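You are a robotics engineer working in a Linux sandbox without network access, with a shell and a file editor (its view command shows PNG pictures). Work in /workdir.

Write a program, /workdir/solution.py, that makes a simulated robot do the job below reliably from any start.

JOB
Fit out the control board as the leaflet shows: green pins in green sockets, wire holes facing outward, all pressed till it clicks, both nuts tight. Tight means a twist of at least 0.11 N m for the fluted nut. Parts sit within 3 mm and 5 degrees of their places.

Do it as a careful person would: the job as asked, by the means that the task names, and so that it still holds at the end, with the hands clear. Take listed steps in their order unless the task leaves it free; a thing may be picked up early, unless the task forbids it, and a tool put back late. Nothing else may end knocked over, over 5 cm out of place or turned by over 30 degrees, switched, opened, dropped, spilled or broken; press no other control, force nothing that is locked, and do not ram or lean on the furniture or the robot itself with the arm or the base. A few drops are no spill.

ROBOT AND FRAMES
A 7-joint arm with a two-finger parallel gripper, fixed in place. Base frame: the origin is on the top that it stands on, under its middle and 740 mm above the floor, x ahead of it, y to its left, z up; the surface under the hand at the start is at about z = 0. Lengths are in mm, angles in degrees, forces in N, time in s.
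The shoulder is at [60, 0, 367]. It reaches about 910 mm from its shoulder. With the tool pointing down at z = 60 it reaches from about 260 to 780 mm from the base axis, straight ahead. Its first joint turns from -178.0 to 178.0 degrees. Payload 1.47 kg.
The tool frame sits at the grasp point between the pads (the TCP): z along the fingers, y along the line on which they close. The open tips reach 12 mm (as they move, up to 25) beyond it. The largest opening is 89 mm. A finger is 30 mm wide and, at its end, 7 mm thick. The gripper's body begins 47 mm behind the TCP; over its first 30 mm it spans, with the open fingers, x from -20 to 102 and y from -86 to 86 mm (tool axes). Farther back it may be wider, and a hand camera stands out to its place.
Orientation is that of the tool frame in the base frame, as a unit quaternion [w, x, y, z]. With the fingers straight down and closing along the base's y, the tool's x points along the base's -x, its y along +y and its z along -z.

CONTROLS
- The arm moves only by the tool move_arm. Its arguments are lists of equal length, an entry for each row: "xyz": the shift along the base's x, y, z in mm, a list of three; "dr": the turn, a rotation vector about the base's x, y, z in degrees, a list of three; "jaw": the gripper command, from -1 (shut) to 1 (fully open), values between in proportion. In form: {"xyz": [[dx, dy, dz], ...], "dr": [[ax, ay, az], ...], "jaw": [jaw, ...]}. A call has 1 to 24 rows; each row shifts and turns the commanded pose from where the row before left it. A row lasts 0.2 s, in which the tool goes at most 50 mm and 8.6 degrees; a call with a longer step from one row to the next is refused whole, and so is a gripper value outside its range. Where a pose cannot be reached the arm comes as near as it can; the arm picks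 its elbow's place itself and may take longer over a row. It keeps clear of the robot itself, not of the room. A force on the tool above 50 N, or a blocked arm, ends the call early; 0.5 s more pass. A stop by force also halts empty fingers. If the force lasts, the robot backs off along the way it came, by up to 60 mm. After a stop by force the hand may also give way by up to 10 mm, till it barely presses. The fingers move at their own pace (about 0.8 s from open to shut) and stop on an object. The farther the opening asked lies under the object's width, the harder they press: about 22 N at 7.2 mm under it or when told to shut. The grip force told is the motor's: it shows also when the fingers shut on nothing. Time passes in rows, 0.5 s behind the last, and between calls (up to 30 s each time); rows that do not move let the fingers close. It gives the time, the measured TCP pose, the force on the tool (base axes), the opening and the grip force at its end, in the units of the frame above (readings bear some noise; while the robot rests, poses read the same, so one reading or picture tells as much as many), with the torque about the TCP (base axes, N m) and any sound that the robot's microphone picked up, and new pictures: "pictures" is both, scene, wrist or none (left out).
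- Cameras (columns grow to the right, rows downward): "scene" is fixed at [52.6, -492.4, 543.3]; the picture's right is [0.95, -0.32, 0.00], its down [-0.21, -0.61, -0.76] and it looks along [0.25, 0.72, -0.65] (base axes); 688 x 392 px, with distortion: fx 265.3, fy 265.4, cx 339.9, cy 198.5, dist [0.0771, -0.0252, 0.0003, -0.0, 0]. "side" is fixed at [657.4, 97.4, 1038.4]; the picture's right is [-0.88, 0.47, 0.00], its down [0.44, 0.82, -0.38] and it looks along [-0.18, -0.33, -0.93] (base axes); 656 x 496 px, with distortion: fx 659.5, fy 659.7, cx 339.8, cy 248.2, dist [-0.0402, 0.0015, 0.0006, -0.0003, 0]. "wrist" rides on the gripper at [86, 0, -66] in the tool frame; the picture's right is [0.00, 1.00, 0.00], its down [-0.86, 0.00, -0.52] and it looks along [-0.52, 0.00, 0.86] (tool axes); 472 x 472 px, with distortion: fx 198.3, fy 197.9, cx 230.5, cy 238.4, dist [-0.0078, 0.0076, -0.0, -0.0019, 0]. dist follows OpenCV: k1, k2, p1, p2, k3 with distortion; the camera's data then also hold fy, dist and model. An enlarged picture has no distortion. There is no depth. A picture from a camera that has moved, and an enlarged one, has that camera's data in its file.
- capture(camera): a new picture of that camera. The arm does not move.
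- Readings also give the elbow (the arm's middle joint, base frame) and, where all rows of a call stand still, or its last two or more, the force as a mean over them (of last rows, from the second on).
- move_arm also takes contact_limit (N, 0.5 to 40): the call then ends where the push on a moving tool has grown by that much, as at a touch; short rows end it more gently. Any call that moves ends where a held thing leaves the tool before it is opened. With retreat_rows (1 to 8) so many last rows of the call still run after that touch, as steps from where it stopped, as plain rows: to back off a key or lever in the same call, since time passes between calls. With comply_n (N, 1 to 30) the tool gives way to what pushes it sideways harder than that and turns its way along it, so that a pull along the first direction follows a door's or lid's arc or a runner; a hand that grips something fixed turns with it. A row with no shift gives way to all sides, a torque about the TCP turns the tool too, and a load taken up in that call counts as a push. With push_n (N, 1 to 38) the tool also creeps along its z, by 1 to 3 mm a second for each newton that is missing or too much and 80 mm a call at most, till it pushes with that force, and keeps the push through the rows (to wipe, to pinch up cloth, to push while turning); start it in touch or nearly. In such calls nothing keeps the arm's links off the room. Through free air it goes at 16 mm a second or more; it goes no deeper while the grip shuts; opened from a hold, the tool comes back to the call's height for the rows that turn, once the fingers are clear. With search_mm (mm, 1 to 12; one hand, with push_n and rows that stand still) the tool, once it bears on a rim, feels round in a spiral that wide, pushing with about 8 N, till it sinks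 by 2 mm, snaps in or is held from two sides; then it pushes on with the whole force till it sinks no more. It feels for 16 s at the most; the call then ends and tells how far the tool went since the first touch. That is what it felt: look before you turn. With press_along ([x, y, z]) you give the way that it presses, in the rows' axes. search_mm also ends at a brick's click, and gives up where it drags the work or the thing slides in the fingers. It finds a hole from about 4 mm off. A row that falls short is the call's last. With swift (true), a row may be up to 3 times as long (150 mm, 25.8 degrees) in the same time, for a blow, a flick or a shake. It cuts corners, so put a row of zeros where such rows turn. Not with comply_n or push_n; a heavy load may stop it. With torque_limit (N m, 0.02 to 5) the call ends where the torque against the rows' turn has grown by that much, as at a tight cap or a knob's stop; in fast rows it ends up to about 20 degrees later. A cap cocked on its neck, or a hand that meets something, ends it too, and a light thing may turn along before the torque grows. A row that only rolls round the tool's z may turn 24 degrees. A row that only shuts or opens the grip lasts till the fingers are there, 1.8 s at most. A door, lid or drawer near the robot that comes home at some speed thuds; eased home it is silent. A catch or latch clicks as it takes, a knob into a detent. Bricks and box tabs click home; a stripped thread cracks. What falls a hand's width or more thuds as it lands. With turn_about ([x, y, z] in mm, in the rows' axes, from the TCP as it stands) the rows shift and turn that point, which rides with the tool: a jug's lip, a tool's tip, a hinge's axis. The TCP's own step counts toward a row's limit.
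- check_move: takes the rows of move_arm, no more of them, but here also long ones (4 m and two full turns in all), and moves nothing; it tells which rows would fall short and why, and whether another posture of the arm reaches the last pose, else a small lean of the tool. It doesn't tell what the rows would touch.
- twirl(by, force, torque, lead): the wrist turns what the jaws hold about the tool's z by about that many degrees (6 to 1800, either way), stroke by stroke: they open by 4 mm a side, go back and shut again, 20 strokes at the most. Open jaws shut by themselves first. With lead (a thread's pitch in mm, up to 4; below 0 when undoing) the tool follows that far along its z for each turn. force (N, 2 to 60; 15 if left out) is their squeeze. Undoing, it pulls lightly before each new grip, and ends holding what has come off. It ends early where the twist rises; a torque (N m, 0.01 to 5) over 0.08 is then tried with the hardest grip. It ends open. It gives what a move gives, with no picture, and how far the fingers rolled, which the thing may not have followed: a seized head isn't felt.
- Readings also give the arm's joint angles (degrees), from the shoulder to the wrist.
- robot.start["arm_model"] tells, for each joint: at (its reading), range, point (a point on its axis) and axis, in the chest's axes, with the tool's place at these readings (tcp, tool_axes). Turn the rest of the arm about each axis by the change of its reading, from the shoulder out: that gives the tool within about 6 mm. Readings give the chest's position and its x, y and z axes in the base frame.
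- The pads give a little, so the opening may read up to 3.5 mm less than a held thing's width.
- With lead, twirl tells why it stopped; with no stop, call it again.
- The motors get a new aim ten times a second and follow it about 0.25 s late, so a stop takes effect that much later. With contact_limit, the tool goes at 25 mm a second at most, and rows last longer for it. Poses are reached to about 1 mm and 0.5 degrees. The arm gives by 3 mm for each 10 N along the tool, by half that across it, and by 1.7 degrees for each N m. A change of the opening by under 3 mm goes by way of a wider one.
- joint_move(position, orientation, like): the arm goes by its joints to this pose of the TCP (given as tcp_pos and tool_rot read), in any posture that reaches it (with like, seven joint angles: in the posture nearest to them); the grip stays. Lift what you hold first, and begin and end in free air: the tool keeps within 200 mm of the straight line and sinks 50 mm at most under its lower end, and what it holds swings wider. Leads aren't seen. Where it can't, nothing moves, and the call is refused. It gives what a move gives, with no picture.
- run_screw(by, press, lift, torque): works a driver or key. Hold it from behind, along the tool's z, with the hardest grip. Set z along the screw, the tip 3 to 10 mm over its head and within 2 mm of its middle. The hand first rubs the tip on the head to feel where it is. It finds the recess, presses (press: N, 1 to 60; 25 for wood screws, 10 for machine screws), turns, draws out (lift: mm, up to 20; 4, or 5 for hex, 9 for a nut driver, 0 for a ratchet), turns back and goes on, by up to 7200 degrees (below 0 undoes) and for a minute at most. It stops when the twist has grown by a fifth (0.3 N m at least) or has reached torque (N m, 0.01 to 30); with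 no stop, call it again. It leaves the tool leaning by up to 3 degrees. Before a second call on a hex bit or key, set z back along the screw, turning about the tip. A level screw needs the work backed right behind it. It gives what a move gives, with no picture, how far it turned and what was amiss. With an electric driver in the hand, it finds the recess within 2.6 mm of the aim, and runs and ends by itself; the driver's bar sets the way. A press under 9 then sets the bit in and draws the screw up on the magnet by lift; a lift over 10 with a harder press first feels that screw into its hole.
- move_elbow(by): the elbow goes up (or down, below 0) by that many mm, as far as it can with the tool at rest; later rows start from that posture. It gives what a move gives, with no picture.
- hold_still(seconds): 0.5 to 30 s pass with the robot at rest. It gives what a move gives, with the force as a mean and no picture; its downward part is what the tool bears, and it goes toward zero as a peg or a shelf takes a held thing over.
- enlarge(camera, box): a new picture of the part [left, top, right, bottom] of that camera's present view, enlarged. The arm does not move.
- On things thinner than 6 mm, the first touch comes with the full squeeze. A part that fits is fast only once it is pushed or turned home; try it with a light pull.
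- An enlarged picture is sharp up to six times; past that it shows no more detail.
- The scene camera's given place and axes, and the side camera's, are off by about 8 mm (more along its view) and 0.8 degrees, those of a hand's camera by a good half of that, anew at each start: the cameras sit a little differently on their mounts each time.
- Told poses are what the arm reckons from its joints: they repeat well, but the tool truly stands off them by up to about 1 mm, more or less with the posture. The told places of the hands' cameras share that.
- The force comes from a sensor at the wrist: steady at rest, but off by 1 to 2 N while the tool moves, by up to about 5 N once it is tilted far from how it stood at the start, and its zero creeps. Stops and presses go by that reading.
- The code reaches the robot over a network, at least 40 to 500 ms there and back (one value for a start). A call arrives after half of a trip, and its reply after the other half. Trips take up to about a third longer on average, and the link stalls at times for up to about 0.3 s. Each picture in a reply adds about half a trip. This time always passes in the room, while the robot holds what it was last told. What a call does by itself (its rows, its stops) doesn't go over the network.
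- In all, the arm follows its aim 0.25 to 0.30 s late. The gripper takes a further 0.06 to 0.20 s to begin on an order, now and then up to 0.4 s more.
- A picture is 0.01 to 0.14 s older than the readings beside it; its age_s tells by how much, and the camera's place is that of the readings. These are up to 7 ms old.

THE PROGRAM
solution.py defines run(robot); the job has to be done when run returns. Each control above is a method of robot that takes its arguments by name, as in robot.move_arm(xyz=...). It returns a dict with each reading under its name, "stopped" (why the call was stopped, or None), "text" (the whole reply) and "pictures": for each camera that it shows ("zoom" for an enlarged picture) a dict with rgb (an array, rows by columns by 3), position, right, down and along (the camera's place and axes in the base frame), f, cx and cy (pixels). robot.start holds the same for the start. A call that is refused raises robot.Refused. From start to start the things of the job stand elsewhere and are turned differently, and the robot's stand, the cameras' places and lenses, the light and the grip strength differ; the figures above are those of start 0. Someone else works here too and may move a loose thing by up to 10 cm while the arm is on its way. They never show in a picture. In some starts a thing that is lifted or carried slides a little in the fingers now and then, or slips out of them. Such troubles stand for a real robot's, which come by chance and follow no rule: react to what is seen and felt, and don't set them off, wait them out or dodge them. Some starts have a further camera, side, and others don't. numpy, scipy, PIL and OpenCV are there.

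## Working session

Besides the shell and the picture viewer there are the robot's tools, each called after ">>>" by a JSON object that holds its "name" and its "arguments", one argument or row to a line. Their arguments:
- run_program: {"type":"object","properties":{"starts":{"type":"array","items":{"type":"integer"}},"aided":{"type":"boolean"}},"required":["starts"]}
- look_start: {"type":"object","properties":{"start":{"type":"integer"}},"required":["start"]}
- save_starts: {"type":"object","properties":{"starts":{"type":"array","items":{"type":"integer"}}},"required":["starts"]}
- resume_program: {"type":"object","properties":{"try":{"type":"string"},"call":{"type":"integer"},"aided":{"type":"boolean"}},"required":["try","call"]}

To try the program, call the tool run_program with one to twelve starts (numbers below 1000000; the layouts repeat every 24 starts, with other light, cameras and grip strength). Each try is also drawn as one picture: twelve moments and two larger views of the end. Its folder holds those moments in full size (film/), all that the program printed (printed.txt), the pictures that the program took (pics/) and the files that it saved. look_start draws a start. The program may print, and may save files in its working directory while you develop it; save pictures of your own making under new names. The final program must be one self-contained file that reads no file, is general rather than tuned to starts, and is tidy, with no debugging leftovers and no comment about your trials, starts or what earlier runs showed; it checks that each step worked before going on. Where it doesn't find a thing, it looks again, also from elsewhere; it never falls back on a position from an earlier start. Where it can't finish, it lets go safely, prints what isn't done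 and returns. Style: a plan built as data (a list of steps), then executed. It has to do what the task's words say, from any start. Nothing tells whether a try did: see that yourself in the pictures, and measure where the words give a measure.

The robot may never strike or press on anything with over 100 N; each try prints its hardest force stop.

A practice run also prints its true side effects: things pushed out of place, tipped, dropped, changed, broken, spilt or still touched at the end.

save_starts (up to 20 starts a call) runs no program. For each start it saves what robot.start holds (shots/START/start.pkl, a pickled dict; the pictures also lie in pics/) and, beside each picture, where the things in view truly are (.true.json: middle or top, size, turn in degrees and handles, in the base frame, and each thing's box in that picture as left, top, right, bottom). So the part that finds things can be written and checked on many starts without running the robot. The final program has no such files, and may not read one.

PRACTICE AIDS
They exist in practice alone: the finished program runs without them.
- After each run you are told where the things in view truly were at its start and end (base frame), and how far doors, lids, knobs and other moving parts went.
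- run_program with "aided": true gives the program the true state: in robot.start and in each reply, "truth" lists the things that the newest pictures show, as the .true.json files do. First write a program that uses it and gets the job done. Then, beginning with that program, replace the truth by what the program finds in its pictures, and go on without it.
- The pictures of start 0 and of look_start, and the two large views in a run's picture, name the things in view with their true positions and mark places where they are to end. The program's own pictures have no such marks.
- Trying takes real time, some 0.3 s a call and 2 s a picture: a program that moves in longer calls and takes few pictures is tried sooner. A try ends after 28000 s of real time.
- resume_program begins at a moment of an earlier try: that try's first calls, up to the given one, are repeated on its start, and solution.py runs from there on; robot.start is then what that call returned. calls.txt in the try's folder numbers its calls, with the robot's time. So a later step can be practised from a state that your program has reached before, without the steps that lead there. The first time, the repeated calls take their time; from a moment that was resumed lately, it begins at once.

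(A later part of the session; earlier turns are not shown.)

View /workdir/m.jpg

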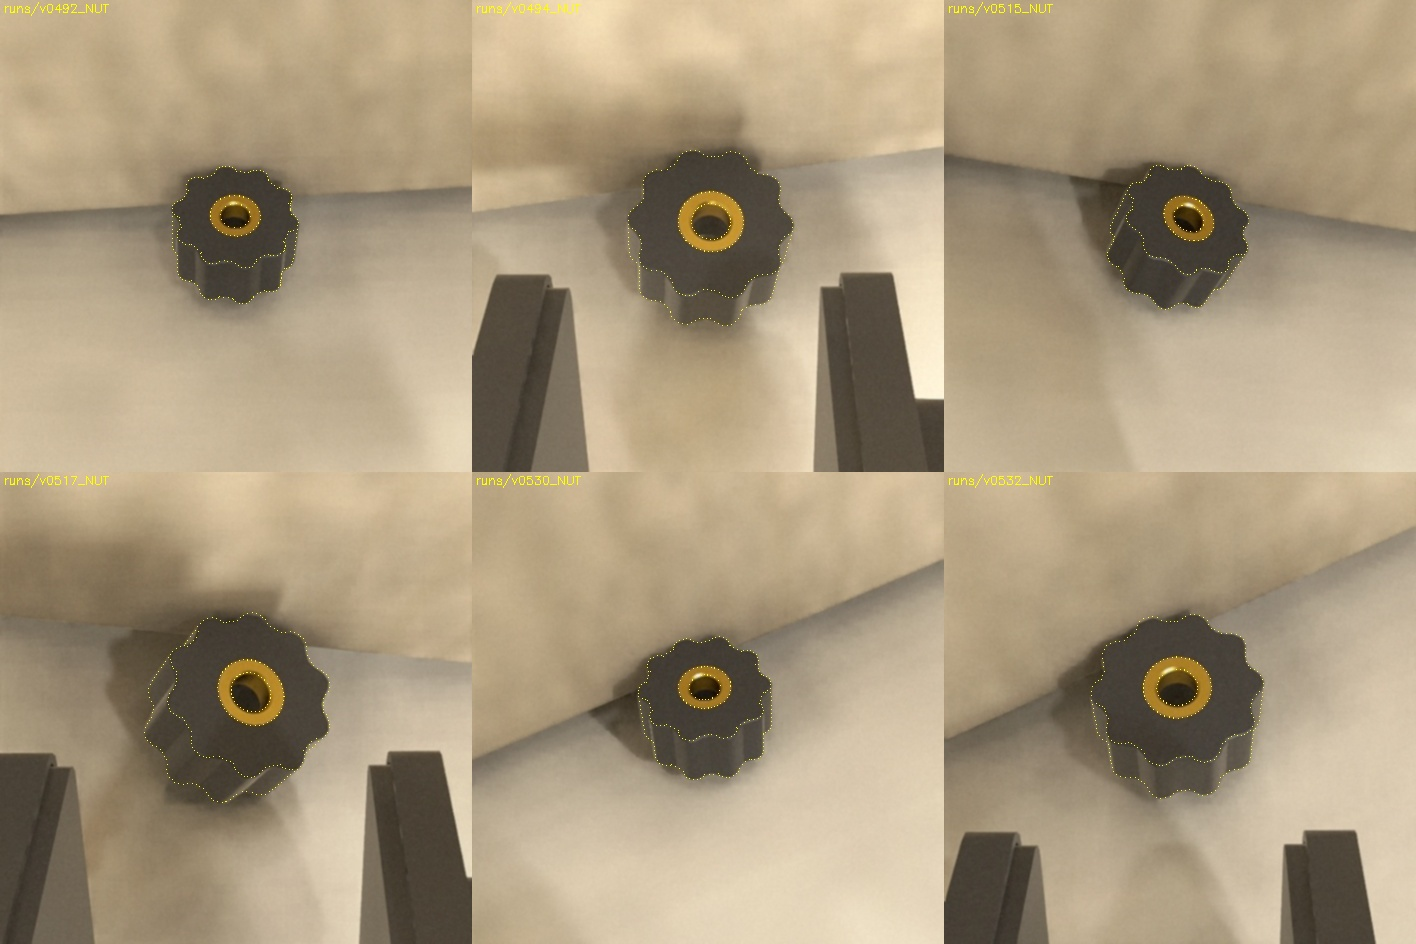

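```bash
cd /workdir && cat build.py && cat src/a_geom.py src/b_colour.py src/b_shape.py src/c_models.py
```

```text
import glob,sys
code=''.join(open(f).read() for f in sorted(glob.glob('/workdir/src/*.py'))).rstrip()+'\n'
for extra in sys.argv[1:]: code+='\n\n'+open(f'/workdir/{extra}').read()
open('/workdir/solution.py','w').write(code)
"""Fits out the control board as its leaflet shows, guided by the hand camera.

Lengths are in mm, angles in degrees. A pose is a 4 x 4 matrix in the base frame.
"""
import re
from collections import Counter, deque, namedtuple
from contextlib import suppress
from copy import copy
from functools import cache
from itertools import islice, product

import cv2
import numpy as np
from numpy.linalg import inv, norm
from scipy import ndimage
from scipy.optimize import least_squares
from scipy.spatial import ConvexHull, KDTree
from scipy.spatial.transform import Rotation

# ---------------------------------------------------------------- poses

UP = np.array([0.0, 0.0, 1.0])


def shift(x=0.0, y=0.0, z=0.0):
    pose = np.eye(4)
    pose[:3, 3] = x, y, z
    return pose


def turn(x=0.0, y=0.0, z=0.0):
    pose = np.eye(4)
    pose[:3, :3] = Rotation.from_rotvec([x, y, z], degrees=True).as_matrix()
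    return pose


def motion(six):
    return shift(*six[:3]) @ turn(*six[3:])


def six_of(pose):
    return np.r_[pose[:3, 3], Rotation.from_matrix(pose[:3, :3]).as_rotvec(degrees=True)]


def apply(pose, points):
    return np.asarray(points, float) @ pose[:3, :3].T + pose[:3, 3]


def turned_about(point, x=0.0, y=0.0, z=0.0):
    return shift(*point) @ turn(x, y, z) @ shift(*-np.asarray(point))


def heading(vector):
    return np.degrees(np.arctan2(vector[1], vector[0]))


def levelled(pose, height):
    return shift(*pose[:2, 3], height) @ turn(z=heading(pose[:, 0]))


def ring(centre, radius):
    around = np.radians(np.arange(0, 360, 15))
    return centre + radius * np.c_[np.cos(around), np.sin(around), 0 * around]


def angle_between(a, b):
    return np.degrees(np.arccos(np.clip(a @ b / norm(a) / norm(b), -1, 1)))


def facing_down(direction):
    """The turn that takes a direction to straight down."""
    return turn(y=180 - angle_between(direction, UP)) @ turn(z=-heading(direction))


# ---------------------------------------------------------------- colours
# Each colour as it shows beside a bench top of BENCH, and how far its lightness, depth and hue vary.

BENCH = np.array([150.0, 131.0, 104.0])
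COLOURS = {
    "bench": ((138, 119, 91), 0.30, 0.07, 0.03), "black": ((42, 39, 37), 0.50, 0.12, 0.06),
    "green": ((58, 112, 60), 0.42, 0.12, 0.13), "red": ((140, 36, 28), 0.55, 0.35, 0.13),
    "purple": ((52, 30, 72), 0.45, 0.30, 0.09), "orange": ((170, 92, 50), 0.38, 0.15, 0.06),
    "blue": ((55, 115, 175), 0.30, 0.12, 0.05), "pcb": ((41, 60, 95), 0.40, 0.22, 0.06),
    "white": ((170, 162, 156), 0.22, 0.05, 0.025), "metal": ((140, 135, 134), 0.45, 0.06, 0.025),
    "yellow": ((150, 116, 54), 0.42, 0.13, 0.04), "lime": ((105, 132, 62), 0.30, 0.10, 0.06),
    "mint": ((105, 110, 96), 0.45, 0.06, 0.04),
}
COLOUR_NAMES = list(COLOURS)
COLOUR_MEANS = np.log([rgb / BENCH + 0.05 for rgb, *_ in COLOURS.values()])


def colour_evidence(image):
    """For each pixel and colour: from -1 (surely not that colour) to 1 (that, and not the bench)."""
    grey, logs, odds = np.ones(3) / np.sqrt(3), np.log(image), []
    for mean, (_, lightness, depth, hue) in zip(COLOUR_MEANS, COLOURS.values()):
        tint = (mean - mean.mean()) / norm(mean - mean.mean())
        scaled = (logs - mean) @ np.array([grey / np.sqrt(3) / lightness, tint / depth, np.cross(grey, tint) / hue]).T
        odds.append((1 + (scaled ** 2).sum(-1) / 6) ** -4.5 / (lightness * depth * hue))
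    odds = np.stack(odds, -1)
    otherwise = 0.7 * odds[..., :1] + 0.3 * odds.mean(-1, keepdims=True) + 0.1
    return np.clip(np.log(odds / otherwise) / 3.5, -1, 1).astype(np.float32)


# ---------------------------------------------------------------- shapes

def thinned(points, spacing):
    return points[np.unique(np.rint(points / spacing), axis=0, return_index=True)[1]]


class Solid:
    """A convex piece of one colour, less an optional convex bore."""

    def __init__(self, colour, points, bore=None):
        self.colour, self.points, self.bore = COLOUR_NAMES.index(colour), np.array(points, float), bore
        hull = ConvexHull(self.points)
        self.planes, self.volume = np.unique(hull.equations.round(5) + 0.0, axis=0), hull.volume
        on = (np.abs(self.points @ self.planes[:, :3].T + self.planes[:, 3]) < 2e-3).astype(int)
        self.edges = np.argwhere(np.triu(on @ on.T >= 2, 1))

    def span(self, origin, rays):
        """Depths at which the rays enter and leave, and the faces' normals there."""
        slope = rays @ self.planes[:, :3].T + 1e-12
        depth = -(self.planes[:, :3] @ origin + self.planes[:, 3]) / slope
        enter, leave = np.where(slope < 0, depth, -np.inf), np.where(slope > 0, depth, np.inf)
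        return enter.max(1), leave.min(1), self.planes[enter.argmax(1), :3], self.planes[leave.argmin(1), :3]

    def hit(self, origin, rays):
        near, far, normal, _ = self.span(origin, rays)
        if self.bore:
            start, end, _, wall = self.bore.span(origin, rays)
            hollow = (start <= near + 0.05) & (near < end) & (start < end)
            near, normal = np.where(hollow, end + 0.02, near), np.where(hollow[:, None], -wall, normal)
        return np.where((near < far) & (near > 0), near, np.inf), normal


class Body:
    """A rigid thing made of solids."""

    def __init__(self, solids):
        self.solids = solids
        pieces = solids + [s.bore for s in solids if s.bore]
        self.ends = np.concatenate([s.points[s.edges] for s in pieces])
        self.points = np.concatenate([s.points for s in solids])
        self.low, self.high = self.points.min(0), self.points.max(0)
        self.middle = (self.low + self.high) / 2
        self.radius = norm(self.points - self.middle, axis=1).max()
        self.centres = np.array([s.points.mean(0) for s in solids])
        self.weight = np.average(self.centres, axis=0, weights=[s.volume for s in solids])
        self.radii = np.array([norm(s.points - c, axis=1).max() for s, c in zip(solids, self.centres)])
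        self.outline = thinned(np.concatenate([np.linspace(a, b, int(norm(b - a) / 2) + 2) for a, b in self.ends]), 1.5)


def box(colour, x, y, width, length, bottom, top, bevel=0.0, bore=None):
    half = np.array([width, length, top - bottom]) / 2
    insets = bevel * (1 - np.eye(3)) if bevel else np.zeros((1, 3))
    corners = [sign * (half - inset) for sign in product((-1, 1), repeat=3) for inset in insets]
    return Solid(colour, np.array(corners) + [x, y, (bottom + top) / 2], bore)


def disc(colour, x, y, diameter, bottom, top, sides=20, bore=None):
    around = (np.arange(sides) + 0.5) * 2 * np.pi / sides
    radius = diameter / (1 + np.cos(np.pi / sides))
    return Solid(colour, [(x + radius * np.cos(a), y + radius * np.sin(a), z) for z in (bottom, top) for a in around], bore)


def slab(colour, width, length, corner, bottom, top, bore=None):
    """A centred plate with rounded corners."""
    arc = np.radians([0, 30, 60, 90])
    outline = np.c_[width / 2 - corner * (1 - np.cos(arc)), length / 2 - corner * (1 - np.sin(arc))]
    return Solid(colour, [(sx * x, sy * y, z) for sx, sy, z in product((-1, 1), (-1, 1), (bottom, top)) for x, y in outline], bore)


# ---------------------------------------------------------------- the kit
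# Each part has its origin in the middle of its underside and the board's axes when fitted:
# x from the IN socket toward the radio, y toward the power supply.

BENCH_TOP, BOARD_LEVEL, PCB_TOP, POCKET_TOP, STUD_TOP = 0.5, 0.35, 15.6, 24.6, 61.0
DRIVER_SOCKETS = [(x, -9, 24.1) for x in (-54, -27, 0, 27, 54)]
TERMINAL_SOCKETS = [(x, -60) for x in (-74, -44, -14)]
FUSE_SOCKETS = [(x, -60) for x in (16, 40)]
RADIO_SOCKET = (70, -60, 25.0)
STUDS = [(-80, -9), (80, -9)]
VENT_PITCH = 6.63
PIN_ROWS = (("green", -6.35), ("black", 6.35))


def board_body():
    solids = [slab("mint", 200, 180, 5, 0, 5.8), box("pcb", 0, -33, 183.6, 99.8, PCB_TOP - 1.6, PCB_TOP),
              box("mint", 0, 58.8, 169.2, 51.3, 5.8, 35.2), box("white", 0, 58.8, 169.2, 51.3, 35.2, 35.7)]
    for x, y, top in DRIVER_SOCKETS + [RADIO_SOCKET]:
        solids.append(box("white", x, y, 22.6, 26.6, PCB_TOP, PCB_TOP + 0.02))
        solids += [box(colour, x + row, y, 4.95, 22.5, PCB_TOP, top) for colour, row in PIN_ROWS]
    for colour, (x, y) in zip(("green", "green", "orange"), TERMINAL_SOCKETS):
        solids.append(box(colour, x, y, 15.6, 11.6, PCB_TOP, POCKET_TOP, bore=box(colour, x, y, 11.3, 7.3, PCB_TOP, POCKET_TOP)))
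    solids += [box("black", x, y, 6.6, 20.5, PCB_TOP, POCKET_TOP) for x, y in FUSE_SOCKETS]
    solids += [box("black", x, -39, width, 8, PCB_TOP, 16.9) for x, width in ((-60, 12), (-30, 8), (2, 14), (55, 10))]
    solids += [disc("white", x, 11, 5.9, 20.9, 21.4, 12) for x in (-40.5, -13.5, 13.5, 40.5)]
    solids += [disc("metal", x, y, 5, PCB_TOP, STUD_TOP, 8) for x, y in STUDS]
    solids += [disc("black", -23.05 + VENT_PITCH * i, 45 + 10.4 * j, 4.7, 35.7, 35.72, 8) for i in range(16) for j in range(4)]
    return Body(solids)


def pin_headers():
    solids = []
    for colour, row in PIN_ROWS:
        solids += [box(colour, row, 0, 3.9, 20.2, 6.1, 8.6), box(colour, row, 0, 3.2, 20.4, 10.2, 10.26)]
        solids += [box("yellow", row, 2.54 * (k - 3.5), 0.8, 0.8, 0, 6.1) for k in range(8)]
    return solids


def driver_body(colour):
    fins = [box(colour, 2.65 * k, 0, 0.95, 13.9, 12.3, 22) for k in (-1.5, -0.5, 0.5, 1.5)]
    return Body([box(colour, 0, 0, 16.7, 20.4, 8.6, 10.2), box(colour, 0, 0, 8.9, 13.9, 10.2, 12.3)] + fins + pin_headers())


def radio_body():
    aerial = [box("yellow", 0, y, 8, 0.75, 10.2, 10.25) for y in (6.3, 8.3, 10.3)]
    return Body([box("white", 0, 0, 16.6, 24.9, 8.6, 10.2), box("metal", 0, -3.3, 9, 15.1, 10.2, 13.4)] + aerial + pin_headers())


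def terminal_body(colour):
    screws = [disc("metal", x, 1.5, 3.65, 23, 23.2, 12) for x in (-3.8, 3.8)]
    holes = [box("black", x, -5.95, 4.5, 0.2, 12, 18) for x in (-3.8, 3.8)]
    return Body([box(colour, 0, 0, 15.4, 11.9, 8, 23, bevel=0.6), box(colour, 0, 0, 10.4, 6.4, 0, 8)] + screws + holes)


def fuse_body(colour):
    return Body([box(colour, 0, 0, 5, 18.8, 6.7, 19, bevel=0.45)] + [box("metal", 0, y, 0.7, 5.3, 0, 6.7) for y in (-4.7, 4.7)])


def spacer_body():
    return Body([disc("yellow", 0, 0, 14, 0, 31.6, 24, bore=disc("yellow", 0, 0, 5.5, 0, 31.6, 16))])


def nut_body():
    flutes = [disc("black", 8.76 * np.cos(a), 8.76 * np.sin(a), 4, 0, 11, 10) for a in np.radians(np.arange(0, 360, 36))]
    ring = disc("yellow", 0, 0, 8.5, 11, 11.05, 16, bore=disc("yellow", 0, 0, 5.1, 11, 11.05, 16))
    return Body([disc("black", 0, 0, 19, 0, 11), ring] + flutes)


def fan_body():
    return Body([slab("black", 40, 40, 3, 0, 10), disc("yellow", 0, 0, 18.5, 10, 10.1, 24)])


def bracket_body():
    solids = [slab("lime", 45.8, 45.8, 1, 0, 8, bore=disc("lime", 0, 0, 31.9, 0, 8, 24))]
    for side in (-1, 1):
        solids.append(box("lime", side * 54.5, 0, 69, 17.9, 0, 8, bore=disc("lime", side * 80, 0, 5.7, 0, 8, 12)))
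        for other in (-1, 1):
            solids += [box("lime", side * 17.55, other * 21.55, 10.7, 2.7, 8, 13), box("lime", side * 21.55, other * 17.55, 2.7, 10.7, 8, 13)]
    return Body(solids)


# ---------------------------------------------------------------- the hand

FULL_OPENING = 89.0
TOOL_DOWN = turn(y=180)
CAMERA_PLACE = [86, 0, -66]


def tip_reach(opening):
    """How far the fingertips stand out beyond the TCP."""
    return np.sqrt(55.0 ** 2 - (opening / 2 - 9.4) ** 2) - 30.0


def fingertip_height(tool, opening):
    return apply(tool, list(product((-15, 15), (-opening / 2 - 7, opening / 2 + 7), [tip_reach(opening)])))[:, 2].min()


def fingers_body(opening):
    def plate(width, corner, inner, outer, short):
        arc = np.radians(np.linspace(0, 90, 5))
        end = tip_reach(opening) - short
        outline = [(width / 2 - corner * (1 - np.cos(a)), end - corner * (1 - np.sin(a))) for a in arc] + [(width / 2, end - 38)]
        return [Solid("black", [(sx * x, side * (opening / 2 + y), z) for sx in (-1, 1) for y in (inner, outer) for x, z in outline])
                for side in (-1, 1)]

    return Body(plate(30, 3, 0, 2, 1.4) + plate(32, 4, 2, 6.95, 0) + plate(16.3, 7, 6.95, 13.7, 7.8))


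def hand_boxes(width, opening):
    """Boxes (low and high corner, tool frame) round the hand while its fingers go from an opening to a width."""
    tip, inner, outer = tip_reach(width), width / 2 + 1.2, opening / 2
    halves = [(15.3, inner, outer + 7, -26, tip), (8.2, inner, outer + 13.7, -26, tip - 7.8),
              (12, inner, outer + 20, -45, -10), (12, 0, outer + 36, -50, -24)]
    boxes = [[(-x, min(side * a, side * b), back), (x, max(side * a, side * b), front)]
             for x, a, b, back, front in halves for side in (-1, 1)]
    knuckle = 62 + 0.3 * opening
    boxes += [[(-12, -knuckle, -82), (12, knuckle, -38)], [(-29, -55, -85), (29, 55, -44)], [(-41, -56, -250), (41, 56, -80)],
              [(72, -17, -104), (113, 17, -60)], [(30, -13, -132), (100, 13, -82)], [(-60, -28, -126), (-30, 28, -79)]]
    return np.array(boxes, float)
```

```bash
cd /workdir && cat src/e_arm.py src/f_eye.py
```

```text
# ---------------------------------------------------------------- the arm

def pose_of_reading(reading):
    w, x, y, z = reading["tool_rot"]
    pose = shift(*reading["tcp_pos"])
    pose[:3, :3] = Rotation.from_quat([x, y, z, w]).as_matrix()
    return pose


def pose_of_camera(picture):
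    pose = shift(*picture["position"])
    pose[:3, :3] = Rotation.from_matrix(np.c_[picture["right"], picture["down"], picture["along"]]).as_matrix()
    return pose


def jaw_for(opening):
    return float(np.clip(2 * opening / FULL_OPENING - 1, -1, 1))


class Kinematics:
    """The arm's joints, after the model that the robot gives of itself."""

    def __init__(self, start):
        model, chest = start["arm_model"], np.array(start["chest position"])
        self.at, self.range = np.array(model["at"]), np.array(model["range"])
        self.points, self.axes = np.array(model["point"]) + chest, np.array(model["axis"])
        self.tool = shift(*(model["tcp"] + chest))
        self.tool[:3, :3] = Rotation.from_matrix(np.transpose(model["tool_axes"])).as_matrix()
        self.foot = self.points[0] * [1, 1, 0]

    def forward(self, joints):
        """The tool's pose, and a point on each joint's axis and its direction."""
        turns = Rotation.from_rotvec(self.axes * (joints - self.at)[:, None], degrees=True).as_matrix()
        pose, points, axes = np.eye(4), [], []
        for rotation, point, axis in zip(turns, self.points, self.axes):
            points.append(apply(pose, point))
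            axes.append(pose[:3, :3] @ axis)
            pose[:3, 3] += pose[:3, :3] @ (point - rotation @ point)
            pose[:3, :3] = pose[:3, :3] @ rotation
        return pose @ self.tool, np.array(points), np.array(axes)

    def refine(self, goal, joints, margin=6.0):
        """Joint angles near the given ones that put the tool at the goal, or None."""
        low, high = self.range[:, 0] + margin, self.range[:, 1] - margin
        low[3] = 14.0
        for _ in range(40):
            pose, points, axes = self.forward(joints)
            error = np.r_[goal[:3, 3] - pose[:3, 3], 4 * six_of(goal @ inv(pose))[3:]]
            if norm(error) < 0.3:
                return joints
            slope = np.r_[np.radians(np.cross(axes, pose[:3, 3] - points)).T, 4 * axes.T]
            for _ in range(2):
                change = slope.T @ np.linalg.solve(slope @ slope.T + 0.02 * np.eye(6), error)
                slope = slope * ~((joints <= low) & (change < 0) | (joints >= high) & (change > 0))
            joints = np.clip(joints + change * min(1, 25 / max(np.abs(change).max(), 1e-9)), low, high)
        return None

    def solve(self, goal):
        """An elbow-up posture for the goal, or None."""
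        wrist = apply(goal, [0, 0, -247]) - self.foot
        if norm(wrist - self.points[0] * UP) > 730:
            return None
        swing = heading(wrist)
        bend = np.interp(norm(wrist[:2]), [200, 500, 720], [160, 120, 50])
        for roll, pitch in ((0, 45), (0, -45), (80, 45), (-80, 45)):
            joints = np.array([swing, (150 - bend) * 0.6 + 10, 0, bend, roll, pitch, 0.0])
            local = inv(self.forward(joints)[0]) @ goal
            joints[6] = np.clip(heading(local[:2, 0] + [local[1, 1], -local[0, 1]]), -165, 165)
            joints = self.refine(goal, joints)
            if joints is not None and abs(joints[2]) < 70 and joints[5] > -35:
                return joints
        return None


class Trouble(Exception):
    """Something went wrong in a step; it may be tried again."""


class Defeat(Exception):
    """The work can't go on."""


class Arm:
    """The arm and its gripper, with their latest readings.

    sounds: the snaps and pops heard of late, as parts click home and come loose. pops: where the fingers were at each pop.
    """

    def __init__(self, robot):
        self.robot, self.kinematics = robot, Kinematics(robot.start)
        self.jaw, self.sounds, self.pops = jaw_for(robot.start["gripper_width"]), [], []
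        self.note(robot.start)

    @property
    def clicked(self):
        return self.sounds[-1:] == ["snap"]

    def note(self, reading):
        heard = re.findall("snap|pop", reading.get("heard", ""))
        self.sounds += heard
        if "pop" in heard:
            self.pops.append(apply(self.pose, fingers_body(self.opening).outline))
        self.reading, self.pose, self.opening = reading, pose_of_reading(reading), reading["gripper_width"]
        self.joints = np.array(reading["joint angles"])
        return reading

    def rows(self, shifts, turns, **options):
        return self.note(self.robot.move_arm(xyz=np.array(shifts, float).tolist(), dr=np.array(turns, float).tolist(),
                                             jaw=[self.jaw] * len(shifts), **options))

    def wait(self, count=1, **options):
        return self.rows(np.zeros((count, 3)), np.zeros((count, 3)), **options)

    def grip(self, opening):
        self.jaw = jaw_for(opening)
        self.wait()

    def follow(self, poses, **options):
        """Goes through the poses, one in each row; tells why it was stopped, if it was."""
        steps = [np.r_[b[:3, 3] - a[:3, 3], six_of(b @ inv(a))[3:]] for a, b in zip([self.pose] + poses, poses)]
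        for done in range(0, len(steps), 23):
            rows = np.array(steps[done:done + 23] + [np.zeros(6)])
            if self.rows(rows[:, :3], rows[:, 3:], **options)["stopped"]:
                return self.reading["stopped"]
        return None

    def move(self, goal, pace=30.0, **options):
        """Goes straight to the goal at so many mm a row; tells why it was stopped, if it was."""
        way, spin = goal[:3, 3] - self.pose[:3, 3], six_of(goal @ inv(self.pose))[3:]
        parts = np.linspace(0, 1, int(max(norm(way) / pace, norm(spin) / 6)) + 2)[1:]
        return self.follow([shift(*part * way) @ turned_about(self.pose[:3, 3], *part * spin) @ self.pose for part in parts], **options)

    def twirl(self, angle, torque, lead):
        """Turns what is between the fingers, and leaves them open; True if the twist rose to the torque."""
        stopped = self.note(self.robot.twirl(by=angle, force=15, torque=torque, lead=lead))["stopped"]
        self.jaw = jaw_for(self.opening)
        if stopped and "torque asked for" not in stopped:
            raise Trouble(f"the turning was stopped: {stopped}")
        return bool(stopped)

    def swing(self, joints, goal, splits=2):
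        """Goes by the joints, in shorter legs if need be, or else leads the tool along the way that it would take by them."""
        x, y, z, w = Rotation.from_matrix(goal[:3, :3]).as_quat()
        try:
            self.note(self.robot.joint_move(position=goal[:3, 3].tolist(), orientation=[w, x, y, z], like=joints.tolist()))
            stopped = self.reading["stopped"] or self.wait()["stopped"]
        except self.robot.Refused:
            if splits:
                midway = (self.joints + joints) / 2
                self.swing(midway, self.kinematics.forward(midway)[0], splits - 1)
                return self.swing(joints, goal, splits - 1)
            postures = np.linspace(self.joints, joints, int(np.abs(joints - self.joints).sum() / 6) + 3)[1:]
            stopped = self.follow([self.kinematics.forward(posture)[0] for posture in postures])
        if stopped or norm((goal - self.pose)[:3, 3]) > 10:
            raise Trouble(f"the arm did not get there: {stopped}")


# ---------------------------------------------------------------- the hand camera

BOARD = board_body()


def sight_board(pose, view, leeway, others, slack):
    """Fits the board, and makes sure that the fit is not off by one vent of the power supply."""
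    best = sight(BOARD, levelled(pose, BOARD_LEVEL), view, leeway, others, slack)
    for rival in [best.pose @ shift(x=side * VENT_PITCH) for side in (-1, 1)]:
        if agreement(BOARD, rival, view, others)[0] > best.agreement:
            best = max(best, sight(BOARD, rival, view, leeway, others), key=Sighting.merit)
    return best


class Eye:
    """The hand camera.

    mount: its pose on the tool, as told. error: how it truly sits, against that.
    drift: the small shift and turn by which its told poses differ from the arm's readings, wherever the hand is.
    records: the tool's pose as read and the camera's as told, for each picture.
    """

    def __init__(self, robot, arm):
        self.robot, self.arm, self.lens = robot, arm, robot.start["pictures"]["wrist"]
        self.mount, self.error, self.drift = inv(arm.pose) @ pose_of_camera(self.lens), np.eye(4), np.zeros(6)
        self.width, self.bench, self.records = len(self.lens["rgb"]), BENCH, [(arm.pose, pose_of_camera(self.lens))]

    def camera(self, tool):
        return tool @ self.mount @ self.error

    def without_drift(self, told):
        return shift(*-self.drift[:3]) @ turned_about(told[:3, 3], *-self.drift[3:]) @ told

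    def tie_to_arm(self):
        """Finds the mount and the drift that make the camera's told poses agree best with the arm's readings."""
        slopes, gaps = [0.15 * np.eye(3, 6)], [np.zeros((3, 2))]
        for tool, told in self.records:
            due = tool @ self.mount
            slopes.append(np.c_[np.eye(3), due[:3, :3]])
            gaps.append(np.c_[(told - due)[:3, 3], six_of(told @ inv(due))[3:]])
        drift, change = np.split(np.linalg.lstsq(np.vstack(slopes), np.vstack(gaps), rcond=None)[0], 2)
        self.drift, self.mount = drift.T.ravel(), self.mount @ motion(change.T.ravel())

    def learn_error(self, sightings, board):
        """Finds the error, and gives the board's pose, that best explain fits of the board; each comes with its camera as told and as used."""
        def misfits(unknowns):
            terms = [unknowns / [6, 6, 8, 0.6, 0.6, 0.6, 30, 30, 0.35, 0.1, 0.1, 10]]
            for told, used, fit in sightings:
                due = used @ inv(self.without_drift(told) @ motion(unknowns[:6])) @ board @ motion(unknowns[6:])
                misfit = np.r_[apply(due, BOARD.middle) - apply(fit.pose, BOARD.middle), six_of(due @ inv(fit.pose))[3:]]
                spread = inv(fit.information + 1e-6 * np.eye(6)) + np.diag(np.repeat([0.35, 0.08], 3) ** 2)
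                terms.append(np.linalg.solve(np.linalg.cholesky(spread), misfit))
            return np.concatenate(terms)

        self.tie_to_arm()
        best = least_squares(misfits, np.zeros(12), loss="soft_l1").x
        self.error = motion(best[:6])
        return board @ motion(best[6:])

    def enlarge(self, centre, half):
        half = np.clip(half, self.width / 12, self.width / 2 - 1)
        centre = np.clip(centre, half, self.width - half)
        picture = self.robot.enlarge(camera="wrist", box=np.r_[centre - half, centre + half].tolist())["pictures"]["zoom"]
        self.records.append((pose_of_reading(self.arm.reading), pose_of_camera(picture)))
        self.arm.pose = self.without_drift(pose_of_camera(picture)) @ inv(self.mount)
        return View(picture, self.camera(self.arm.pose), self.bench)

    def whole_view(self):
        return self.enlarge(np.full(2, self.width / 2), self.width)

    def hand_mask(self, view):
        mask = np.zeros(view.size[::-1], np.uint8)
        for low, high in hand_boxes(self.arm.opening - 4, self.arm.opening + 4)[:-4]:
            corners = view.project(apply(self.arm.pose, list(product(*zip(low, high)))))
            cv2.fillConvexPoly(mask, cv2.convexHull(corners.astype(np.int32)), 1)
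        return cv2.dilate(mask, np.ones((15, 15))) > 0

    def look(self, point, radius):
        """An enlarged picture of what lies within a radius of a point."""
        x, y, depth = apply(inv(self.camera(self.arm.pose)), point)
        scale = self.lens["f"] / max(depth, 20.0)
        return self.enlarge(np.array([self.lens["cx"] + scale * x, self.lens["cy"] + scale * y]), scale * radius)
```

```bash
cd /workdir && cat src/i_scout.py
```

```text
# ---------------------------------------------------------------- looking round

DOWNWARD, OUTWARD, FAR_OUT = 0, 25, 45


def stereo_points(first, second, hand):
    """Points in space, and their colours, from two views taken side by side."""
    baseline = second.camera[:3, 3] - first.camera[:3, 3]
    right = baseline / norm(baseline)
    down = np.cross(first.camera[:3, 2] + second.camera[:3, 2], right)
    axes = np.c_[right, down / norm(down), np.cross(right, down / norm(down))]
    span, (width, height) = 128, first.size
    rays = np.dstack([*((np.mgrid[-span:width, 0:height].T - first.size / 2) / first.f).transpose(2, 0, 1), np.ones((height, width + span))]) @ axes.T
    images, masks = [], []
    for view in (first, second):
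        pixels = view.project(view.camera[:3, 3] + 500 * rays)
        images.append(np.clip(view.sample(pixels) * 120, 0, 255).astype(np.uint8))
        masks.append(view.shows(pixels, 4) & ~view.lookup(hand, pixels))
    matcher = cv2.StereoSGBM_create(0, span, 5, 600, 2400, 1, 0, 15, 150, 1, cv2.STEREO_SGBM_MODE_HH)
    disparity = matcher.compute(*images) / 16
    rows, columns = np.nonzero((disparity > 8) & masks[0])
    both = masks[1][rows, np.maximum(columns - disparity[rows, columns].astype(int), 0)]
    rows, columns = rows[both], columns[both]
    points = first.camera[:3, 3] + rays[rows, columns] * first.f * norm(baseline) / disparity[rows, columns, None]
    return points, images[0][rows, columns] / 120 - 0.05


def solid_part(points, cell=10.0):
    """The cells that many points fall in and that hang together in large lumps."""
    cells, counts = np.unique(np.rint(points / cell).astype(int), axis=0, return_counts=True)
    cells = cells[counts >= 3]
    grid = np.zeros(np.ptp(cells, axis=0) + 1, bool)
    index = tuple((cells - cells.min(0)).T)
    grid[index] = True
    lumps = ndimage.label(grid, np.ones((3, 3, 3)))[0][index]
    return cells[np.bincount(lumps)[lumps] > 40] * cell


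def unseen_walls(points, views):
    """What reaches up to the rim of all pictures is taken to go on upward."""
    above = points + 50 * UP
    feet = points[~np.any([view.shows(view.project(above)) for view in views], axis=0)]
    walls = (feet[:, None] + np.arange(0, 700, 10)[:, None] * UP).reshape(-1, 3)
    return thinned(walls[walls[:, 2] < 700], 18)


def blobs(view, mask, least, most, height):
    """Place and area of the patches of a mask whose area in mm² is within bounds; large ones first."""
    closed = cv2.morphologyEx(mask.astype(np.uint8), cv2.MORPH_CLOSE, np.ones((3, 3)))
    _, _, stats, centres = cv2.connectedComponentsWithStats(closed)
    places = view.on_level(centres, height)[1:]
    areas = stats[1:, cv2.CC_STAT_AREA] * (view.depth(places) / view.f) ** 2
    return [(places[k], areas[k]) for k in np.argsort(-areas) if least < areas[k] < most]


def stands_free(spot, area, view, bare):
    return view.lookup(bare, view.project(ring(spot, 0.75 * np.sqrt(area) + 9))).mean() > 0.3


def silhouette(scene, view, margin=0):
    """The pixels that the bodies of a scene may cover."""
    mask = np.zeros(view.size[::-1], np.uint8)
    for body, pose in scene:
        if view.depth(apply(pose, body.points)).min() > 20:
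            cv2.fillConvexPoly(mask, cv2.convexHull(view.project(apply(pose, body.points)).astype(np.int32)), 1)
    return cv2.dilate(mask, np.ones((2 * margin + 1,) * 2)) > 0


class Scout:
    """Moves the hand about, maps the bench and finds the board and the parts.

    finds: the kinds and places of parts that were found again; a place that keeps coming up may hold a mere look-alike.
    """

    def __init__(self, arm, eye, room):
        self.arm, self.eye, self.room, self.pairs, self.tiles, self.level = arm, eye, room, {}, {}, None
        self.bearing, self.finds = heading(arm.pose[:3, 3] - arm.kinematics.foot), []

    def station(self, bearing, lean):
        place = shift(*self.arm.kinematics.foot) @ turn(z=bearing) @ shift(450 if lean else 370, 0, 345)
        return place @ turn(z=180) @ turn(y=lean) @ TOOL_DOWN

    def viewpoint(self, target, yaw, lean, distance):
        tool = turn(z=yaw) @ turn(y=lean) @ TOOL_DOWN
        return shift(*(target - apply(tool @ self.eye.mount, [0, 0, distance]))) @ tool

    def stations(self):
        return [(self.bearing + a, OUTWARD) for a in (-50, -25, 0, 25, 50)] + [(self.bearing + a, DOWNWARD) for a in (45, 15, -15, -45)]

    def way_to(self, goal, joints, load):
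        """Poses and postures that lead to a goal, over higher ground where the direct way is not clear; or None."""
        arm, room = self.arm, self.room
        boxes, points = hand_boxes(arm.opening, arm.opening), room.obstacles()
        boxes = boxes if load is None else np.r_[boxes, [[load.min(0), load.max(0)]]]
        raised = [shift(z=np.clip(260 - pose[2, 3], 0, 110)) @ pose for pose in (arm.pose, goal)]
        up, down = [(pose, arm.kinematics.refine(pose, near)) for pose, near in zip(raised, (arm.joints, joints))]
        high = [(pose, room.posture(pose)) for pose in (self.station(self.bearing, DOWNWARD) @ shift(z=60), self.station(self.bearing, DOWNWARD))]
        detours = [[], [up], [down], [up, down]] + [way for top in high for way in ([top], [up, top], [top, down], [up, top, down])]
        for extra, detour in product((22, 6), detours):
            legs = detour + [(goal, joints)]
            postures = [arm.joints] + [posture for _, posture in legs]
            if all(p is not None for p in postures) and all(room.way_is_clear(a, b, boxes, points, extra) for a, b in zip(postures, postures[1:])):
                return legs
        return None

    def travel(self, goal, joints=None, load=None):
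        """Takes the hand to a pose in free air; where it is hemmed in, it first feels its way upward."""
        arm, joints = self.arm, self.room.posture(goal) if joints is None else joints
        if joints is None:
            raise Trouble("the hand can't get there")
        legs = self.way_to(goal, joints, load)
        if legs is None and arm.pose[2, 3] < 250:
            arm.move(shift(z=100) @ arm.pose, pace=5, contact_limit=8)
            legs = self.way_to(goal, joints, load)
        if legs is None:
            raise Trouble("no clear way was found")
        for pose, posture in legs:
            arm.swing(posture, pose)

    def visit(self, goal):
        """Takes the empty hand to a pose from which to look; False if there is no room or no way."""
        if room_ahead(goal, hand_boxes(FULL_OPENING, FULL_OPENING), self.room.obstacles() + [0, 0, 0, 20], 0, np.zeros(1))[0] < 0:
            return False
        try:
            self.travel(goal)
        except Trouble:
            return False
        return True

    def take_pair(self, bearing, lean):
        views = [self.eye.whole_view() for aside in (-3.5, 3.5) if self.visit(self.station(bearing + aside, lean))]
        if len(views) == 2:
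            self.pairs[bearing, lean] = views, self.eye.hand_mask(views[1]), self.eye.error
        return len(views) == 2

    def map_tall_things(self):
        found = []
        for views, hand, error in self.pairs.values():
            found.append(stereo_points(*[view.moved(inv(error) @ self.eye.error) for view in views], hand)[0])
        points = np.concatenate(found)
        self.level = solid_part(points[np.abs(points[:, 2]) < 10] * [1, 1, 0])
        points = points[(points[:, 2] > 28) & (norm(points - self.arm.kinematics.foot, axis=1) < 1050)]
        for body, pose in self.room.scene():
            points = points[~is_within(body, pose, points, 22)]
        points = solid_part(points)
        far = points[norm((points - self.arm.kinematics.foot)[:, :2], axis=1) > 350]
        self.room.set_tall(np.r_[points, unseen_walls(far, [views[0] for views, _, _ in self.pairs.values()])])

    def learn_bench_colour(self, views, hand):
        points, colours = stereo_points(*views, hand)
        level = colours[np.abs(points[:, 2]) < 22]
        if len(level) > 5000:
            self.eye.bench = np.median(level, axis=0) * views[0].bench
        return len(level) > 5000

    def spot_board(self, sag):
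        view = self.eye.whole_view()
        for place, _ in blobs(view, colour_evidence(view.image)[..., COLOUR_NAMES.index("pcb")] > 0.3, 2500, 30000, PCB_TOP):
            sighting = search(BOARD, [np.eye(4)], self.eye.look(place, 165), place, 70, sag=sag)
            if sighting.quality > 0.45 and sighting.agreement > 0.4:
                return sighting.pose
        return None

    def find_board(self):
        for aside in (0, 30, -30, 60, -60, 90, -90, 15, -15, 45, -45):
            place = (self.bearing + aside, OUTWARD)
            if self.take_pair(*place) and self.learn_bench_colour(*self.pairs[place][:2]):
                self.room.board = self.spot_board(8)
                if self.room.board is not None:
                    return
        raise Trouble("the control board was not found")

    def calibrate(self):
        """Measures how the camera sits on the hand, from the board seen from several sides."""
        eye, room = self.eye, self.room
        flat = levelled(room.board, BOARD_LEVEL)
        target, sightings, leeway = apply(flat, [0, -15, PCB_TOP]), [], [8, 8, 8, 1, 1, 1.5]
        for yaw, lean in ((180, 25), (215, 0), (260, 0), (300, 0), (180, 0), (140, 0), (100, 0), (60, 0)):
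            if self.visit(self.viewpoint(target, self.bearing + yaw, lean, 300)):
                view = eye.look(target, 105)
                sighting = sight(BOARD, room.board, view, leeway, slack=12 if len(sightings) < 3 else 5)
                fit = fit_pose(BOARD, sighting.pose, view, leeway, reaches=(4, 3))
                if fit.quality > 0.58:
                    sightings.append((eye.records[-1][1], view.camera, fit))
                    room.board = eye.learn_error(sightings, flat)
        if len(sightings) < 3:
            raise Trouble("the board was not seen clearly from enough sides")

    def station_view(self, bearing, lean):
        """A picture of the bench from a station, or None if the hand can't get there."""
        if not self.visit(self.station(bearing, lean)):
            return None
        return self.eye.enlarge(self.eye.width * np.array([0.5, 0.29 if lean else 0.38]), self.eye.width / 4)

    def bare_mask(self, view):
        return ~self.eye.hand_mask(view) & (colour_evidence(view.image)[..., 1:].max(-1) < 0.25)

    def is_known(self, kind, spot):
        return any(is_within(t.kind.body, t.pose, [spot], 4)[0] for t in self.room.loose if t.kind is not BRACKET or kind is BRACKET)

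    def hunt(self, wanted, place, any_rest):
        """Takes a closer look at each patch of a wanted colour that shows from a station, and strikes off the parts found."""
        view = self.station_view(*place)
        if view is None:
            return
        evidence, bare = colour_evidence(view.image), self.bare_mask(view)
        hidden = self.eye.hand_mask(view) | silhouette(self.room.board_scene(), view)
        for kind in list(dict.fromkeys(wanted)):
            body, mask = kind.body, (evidence[..., kind.colours].max(-1) > 0.3) & ~hidden
            for spot, area in blobs(view, mask, 0.15 * body.radius ** 2, 4 * body.radius ** 2, body.middle[2] / 2):
                if kind in wanted and not self.is_known(kind, spot) and stands_free(spot, area, view, bare):
                    close = self.eye.look(spot, 1.4 * body.radius + 10)
                    others = [(fingers_body(self.arm.opening), self.arm.pose)] + self.room.scene()
                    sighting = search(body, kind.rests if any_rest else kind.rests[:1], close, spot, 0.5 * body.radius + 5, others)
                    if sighting.is_convincing():
                        self.room.loose.append(Thing(kind, sighting.pose))
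                        wanted.remove(kind)
        self.tiles[place] = view, bare

    def map_clutter(self):
        """Sorts the bench into bare places and those where something unknown lies."""
        grid = np.mgrid[-900:900:3.0, -900:900:3.0, 3:4].reshape(3, -1).T + self.arm.kinematics.foot
        seen, bare = np.zeros((2, len(grid)), bool)
        for view, mask in self.tiles.values():
            pixels = view.project(grid)
            shown = view.shows(pixels) & (view.depth(grid) > 50)
            seen[shown] |= ~view.lookup(silhouette(self.room.scene(), view, 3), pixels[shown])
            bare[shown] |= view.lookup(mask, pixels[shown])
        unknown = (seen & ~bare).reshape(600, 600)
        unknown = ndimage.binary_opening(unknown, np.ones((2, 2))) & ~ndimage.binary_erosion(unknown, iterations=5)
        unknown, bare = grid[unknown.ravel()], thinned(grid[bare], 15)
        for body, pose in self.room.scene():
            unknown = unknown[~is_within(body, pose, unknown, 6)]
        self.room.clutter = thinned(unknown, 4) + 7 * UP
        tree = KDTree(self.level)
        self.room.bare = bare[np.all([tree.query(bare + offset)[0] < 20 for offset in ring(0, 45)[::3]], axis=0)]

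    def look_down_on(self, place, radius, distance=340):
        """A picture from well above a place, or None if the hand can't get there."""
        bearing = heading(place - self.arm.kinematics.foot)
        for lean, yaw in product((15, 35, 55, -5, -25), (180, 220, 140, 260, 100)):
            if self.visit(self.viewpoint(place, bearing + yaw, lean, distance)):
                self.arm.grip(FULL_OPENING)
                return self.eye.look(place, radius)
        return None

    def follow_board(self):
        """Makes sure of the board's place, and looks round for it if it has been moved."""
        room, known = self.room, self.room.board
        view = self.look_down_on(apply(known, [0, -15, PCB_TOP]), 125)
        if view:
            sighting = sight_board(known, view, [5, 5, 0.3, 0.15, 0.15, 3], room.scene()[1:], 10)
            if sighting.quality > 0.55 and sighting.agreement > 0.4:
                return room.move_board(sighting.pose)
        for place in sorted(self.stations(), key=lambda place: abs(place[0] - self.bearing)):
            pose = self.spot_board(0.5) if self.visit(self.station(*place)) else None
            if pose is not None:
                return room.move_board(pose)
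        raise Trouble("the control board was not found again")

    def leads(self, kind, view, near):
        """The places of patches of the kind's colour that nothing known explains: the nearest on the bench, then those on the board."""
        if view is None:
            return []
        body, scene, bare, on_bench, on_board = kind.body, self.room.scene(), self.bare_mask(view), [], []
        evidence = colour_evidence(view.image)[..., kind.colours].max(-1)
        mask = (evidence > 0.3 + np.maximum(explained(view, scene), 0)) & ~self.eye.hand_mask(view)
        for spot, area in blobs(view, ndimage.binary_opening(mask, np.ones((3, 3))), 0.15 * body.radius ** 2, 4 * body.radius ** 2, 0):
            depth = min(cast(scene, view, view.project([spot]))[0][0], view.depth(spot))
            spot += (view.camera[:3, 3] - spot) * (1 - (depth - 6) / view.depth(spot))
            if self.room.is_over_board(spot, 10):
                on_board.append(spot)
            elif norm(spot - near) < 110 or (norm(self.room.bare - spot, axis=1) < 70).any() and stands_free(spot, area, view, bare):
                on_bench.append(spot)
        unknown = [[spot for spot in spots if not self.is_known(kind, spot)] for spots in (on_bench, on_board)]
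        return [spot for spots in unknown for spot in sorted(spots, key=lambda spot: norm((spot - near)[:2]))[:4]]

    def likenesses(self, kind, place):
        """Where something on the board round a place is shaped like the part, if anywhere."""
        place = np.r_[place[:2], PCB_TOP + 12]
        view = self.room.is_over_board(place, 10) and self.look_down_on(place, kind.body.radius + 40, kind.body.radius + 190)
        if not view:
            return []
        sighting = search_askew(kind.body, view, place, 35, [(fingers_body(self.arm.opening), self.arm.pose)] + self.room.scene())
        return [apply(sighting.pose, kind.body.middle)] if sighting.merit() > 0.4 else []

    def examine(self, kind, spot):
        """Looks from close by whether a part lies at a spot, in whatever way; True if it does."""
        body, room = kind.body, self.room
        radius, within = 1.4 * body.radius + 10, 0.5 * body.radius + 5
        view = self.look_down_on(spot, radius, 150 + radius) or self.look_down_on(spot, radius)
        if view is None:
            return False
        scene = [(fingers_body(self.arm.opening), self.arm.pose)] + room.scene()
        best = flat = search(body, kind.rests, view, spot, within, scene)
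        on_board = room.is_over_board(apply(flat.pose, body.middle), 3)
        if on_board or room.is_over_board(spot, body.radius) or 0.3 < flat.merit() < 0.7:
            askew = search_askew(body, view, spot, within, scene)
            best = askew if on_board or askew.merit() > flat.merit() + 0.1 else flat
        thing = Thing(kind, best.pose, askew=best is not flat)
        repeats = sum(found is kind and norm((place - thing.middle())[:2]) < 6 for found, place in self.finds)
        if not best.is_convincing() or self.is_known(kind, thing.middle()) or repeats >= 2:
            return False
        self.finds.append((kind, thing.middle()))
        for aside in (80, -80) if thing.askew else ():
            if self.visit(shift(*aside * room.board[:3, 0]) @ self.arm.pose):
                thing.pose = triangulated(body, thing.pose, view, self.eye.look(thing.middle(), radius), room.scene())
                break
        room.loose.append(thing)
        return True

    def seek(self, kind, near, aside=0):
        """Looks again for a part: round a place, on the board, from every station, then closely all over the board; True if it is found."""
        def spots():
            yield from self.likenesses(kind, near)
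            yield from self.leads(kind, self.look_down_on(near, 170), near)
            yield from self.leads(kind, self.look_down_on(self.room.board[:3, 3], 130, 240), near)
            for bearing, lean in sorted(self.stations(), key=lambda place: norm(self.station(*place)[:2, 3] - near[:2])):
                yield from self.leads(kind, self.station_view(bearing + aside, lean), near)
            tiles = apply(self.room.board, list(product((-62, 0, 62), (-58, 0, 58), [0])))
            for tile in sorted(tiles, key=lambda tile: norm(tile - near)):
                yield from self.likenesses(kind, tile + aside)

        examined = []
        for spot in spots():
            if all(norm(spot - other) > 10 for other in examined):
                examined.append(spot)
                if self.examine(kind, spot):
                    return True
        self.finds.clear()
        return False

    def survey(self, kinds):
        self.arm.move(shift(z=max(0.0, 380 - self.arm.pose[2, 3])) @ self.arm.pose)
        self.find_board()
        self.bearing = heading(self.room.board[:3, 3] - self.arm.kinematics.foot)
        for place in [(self.bearing + a, FAR_OUT) for a in (35, 0, -35)] + self.stations():
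            self.take_pair(*place)
        self.map_tall_things()
        self.calibrate()
        self.map_tall_things()
        wanted = list(kinds)
        for place in self.stations():
            self.hunt(wanted, place, False)
        for place in self.stations():
            if wanted:
                self.hunt(wanted, (place[0] + 12, place[1]), True)
        self.map_tall_things()
        self.map_clutter()
```

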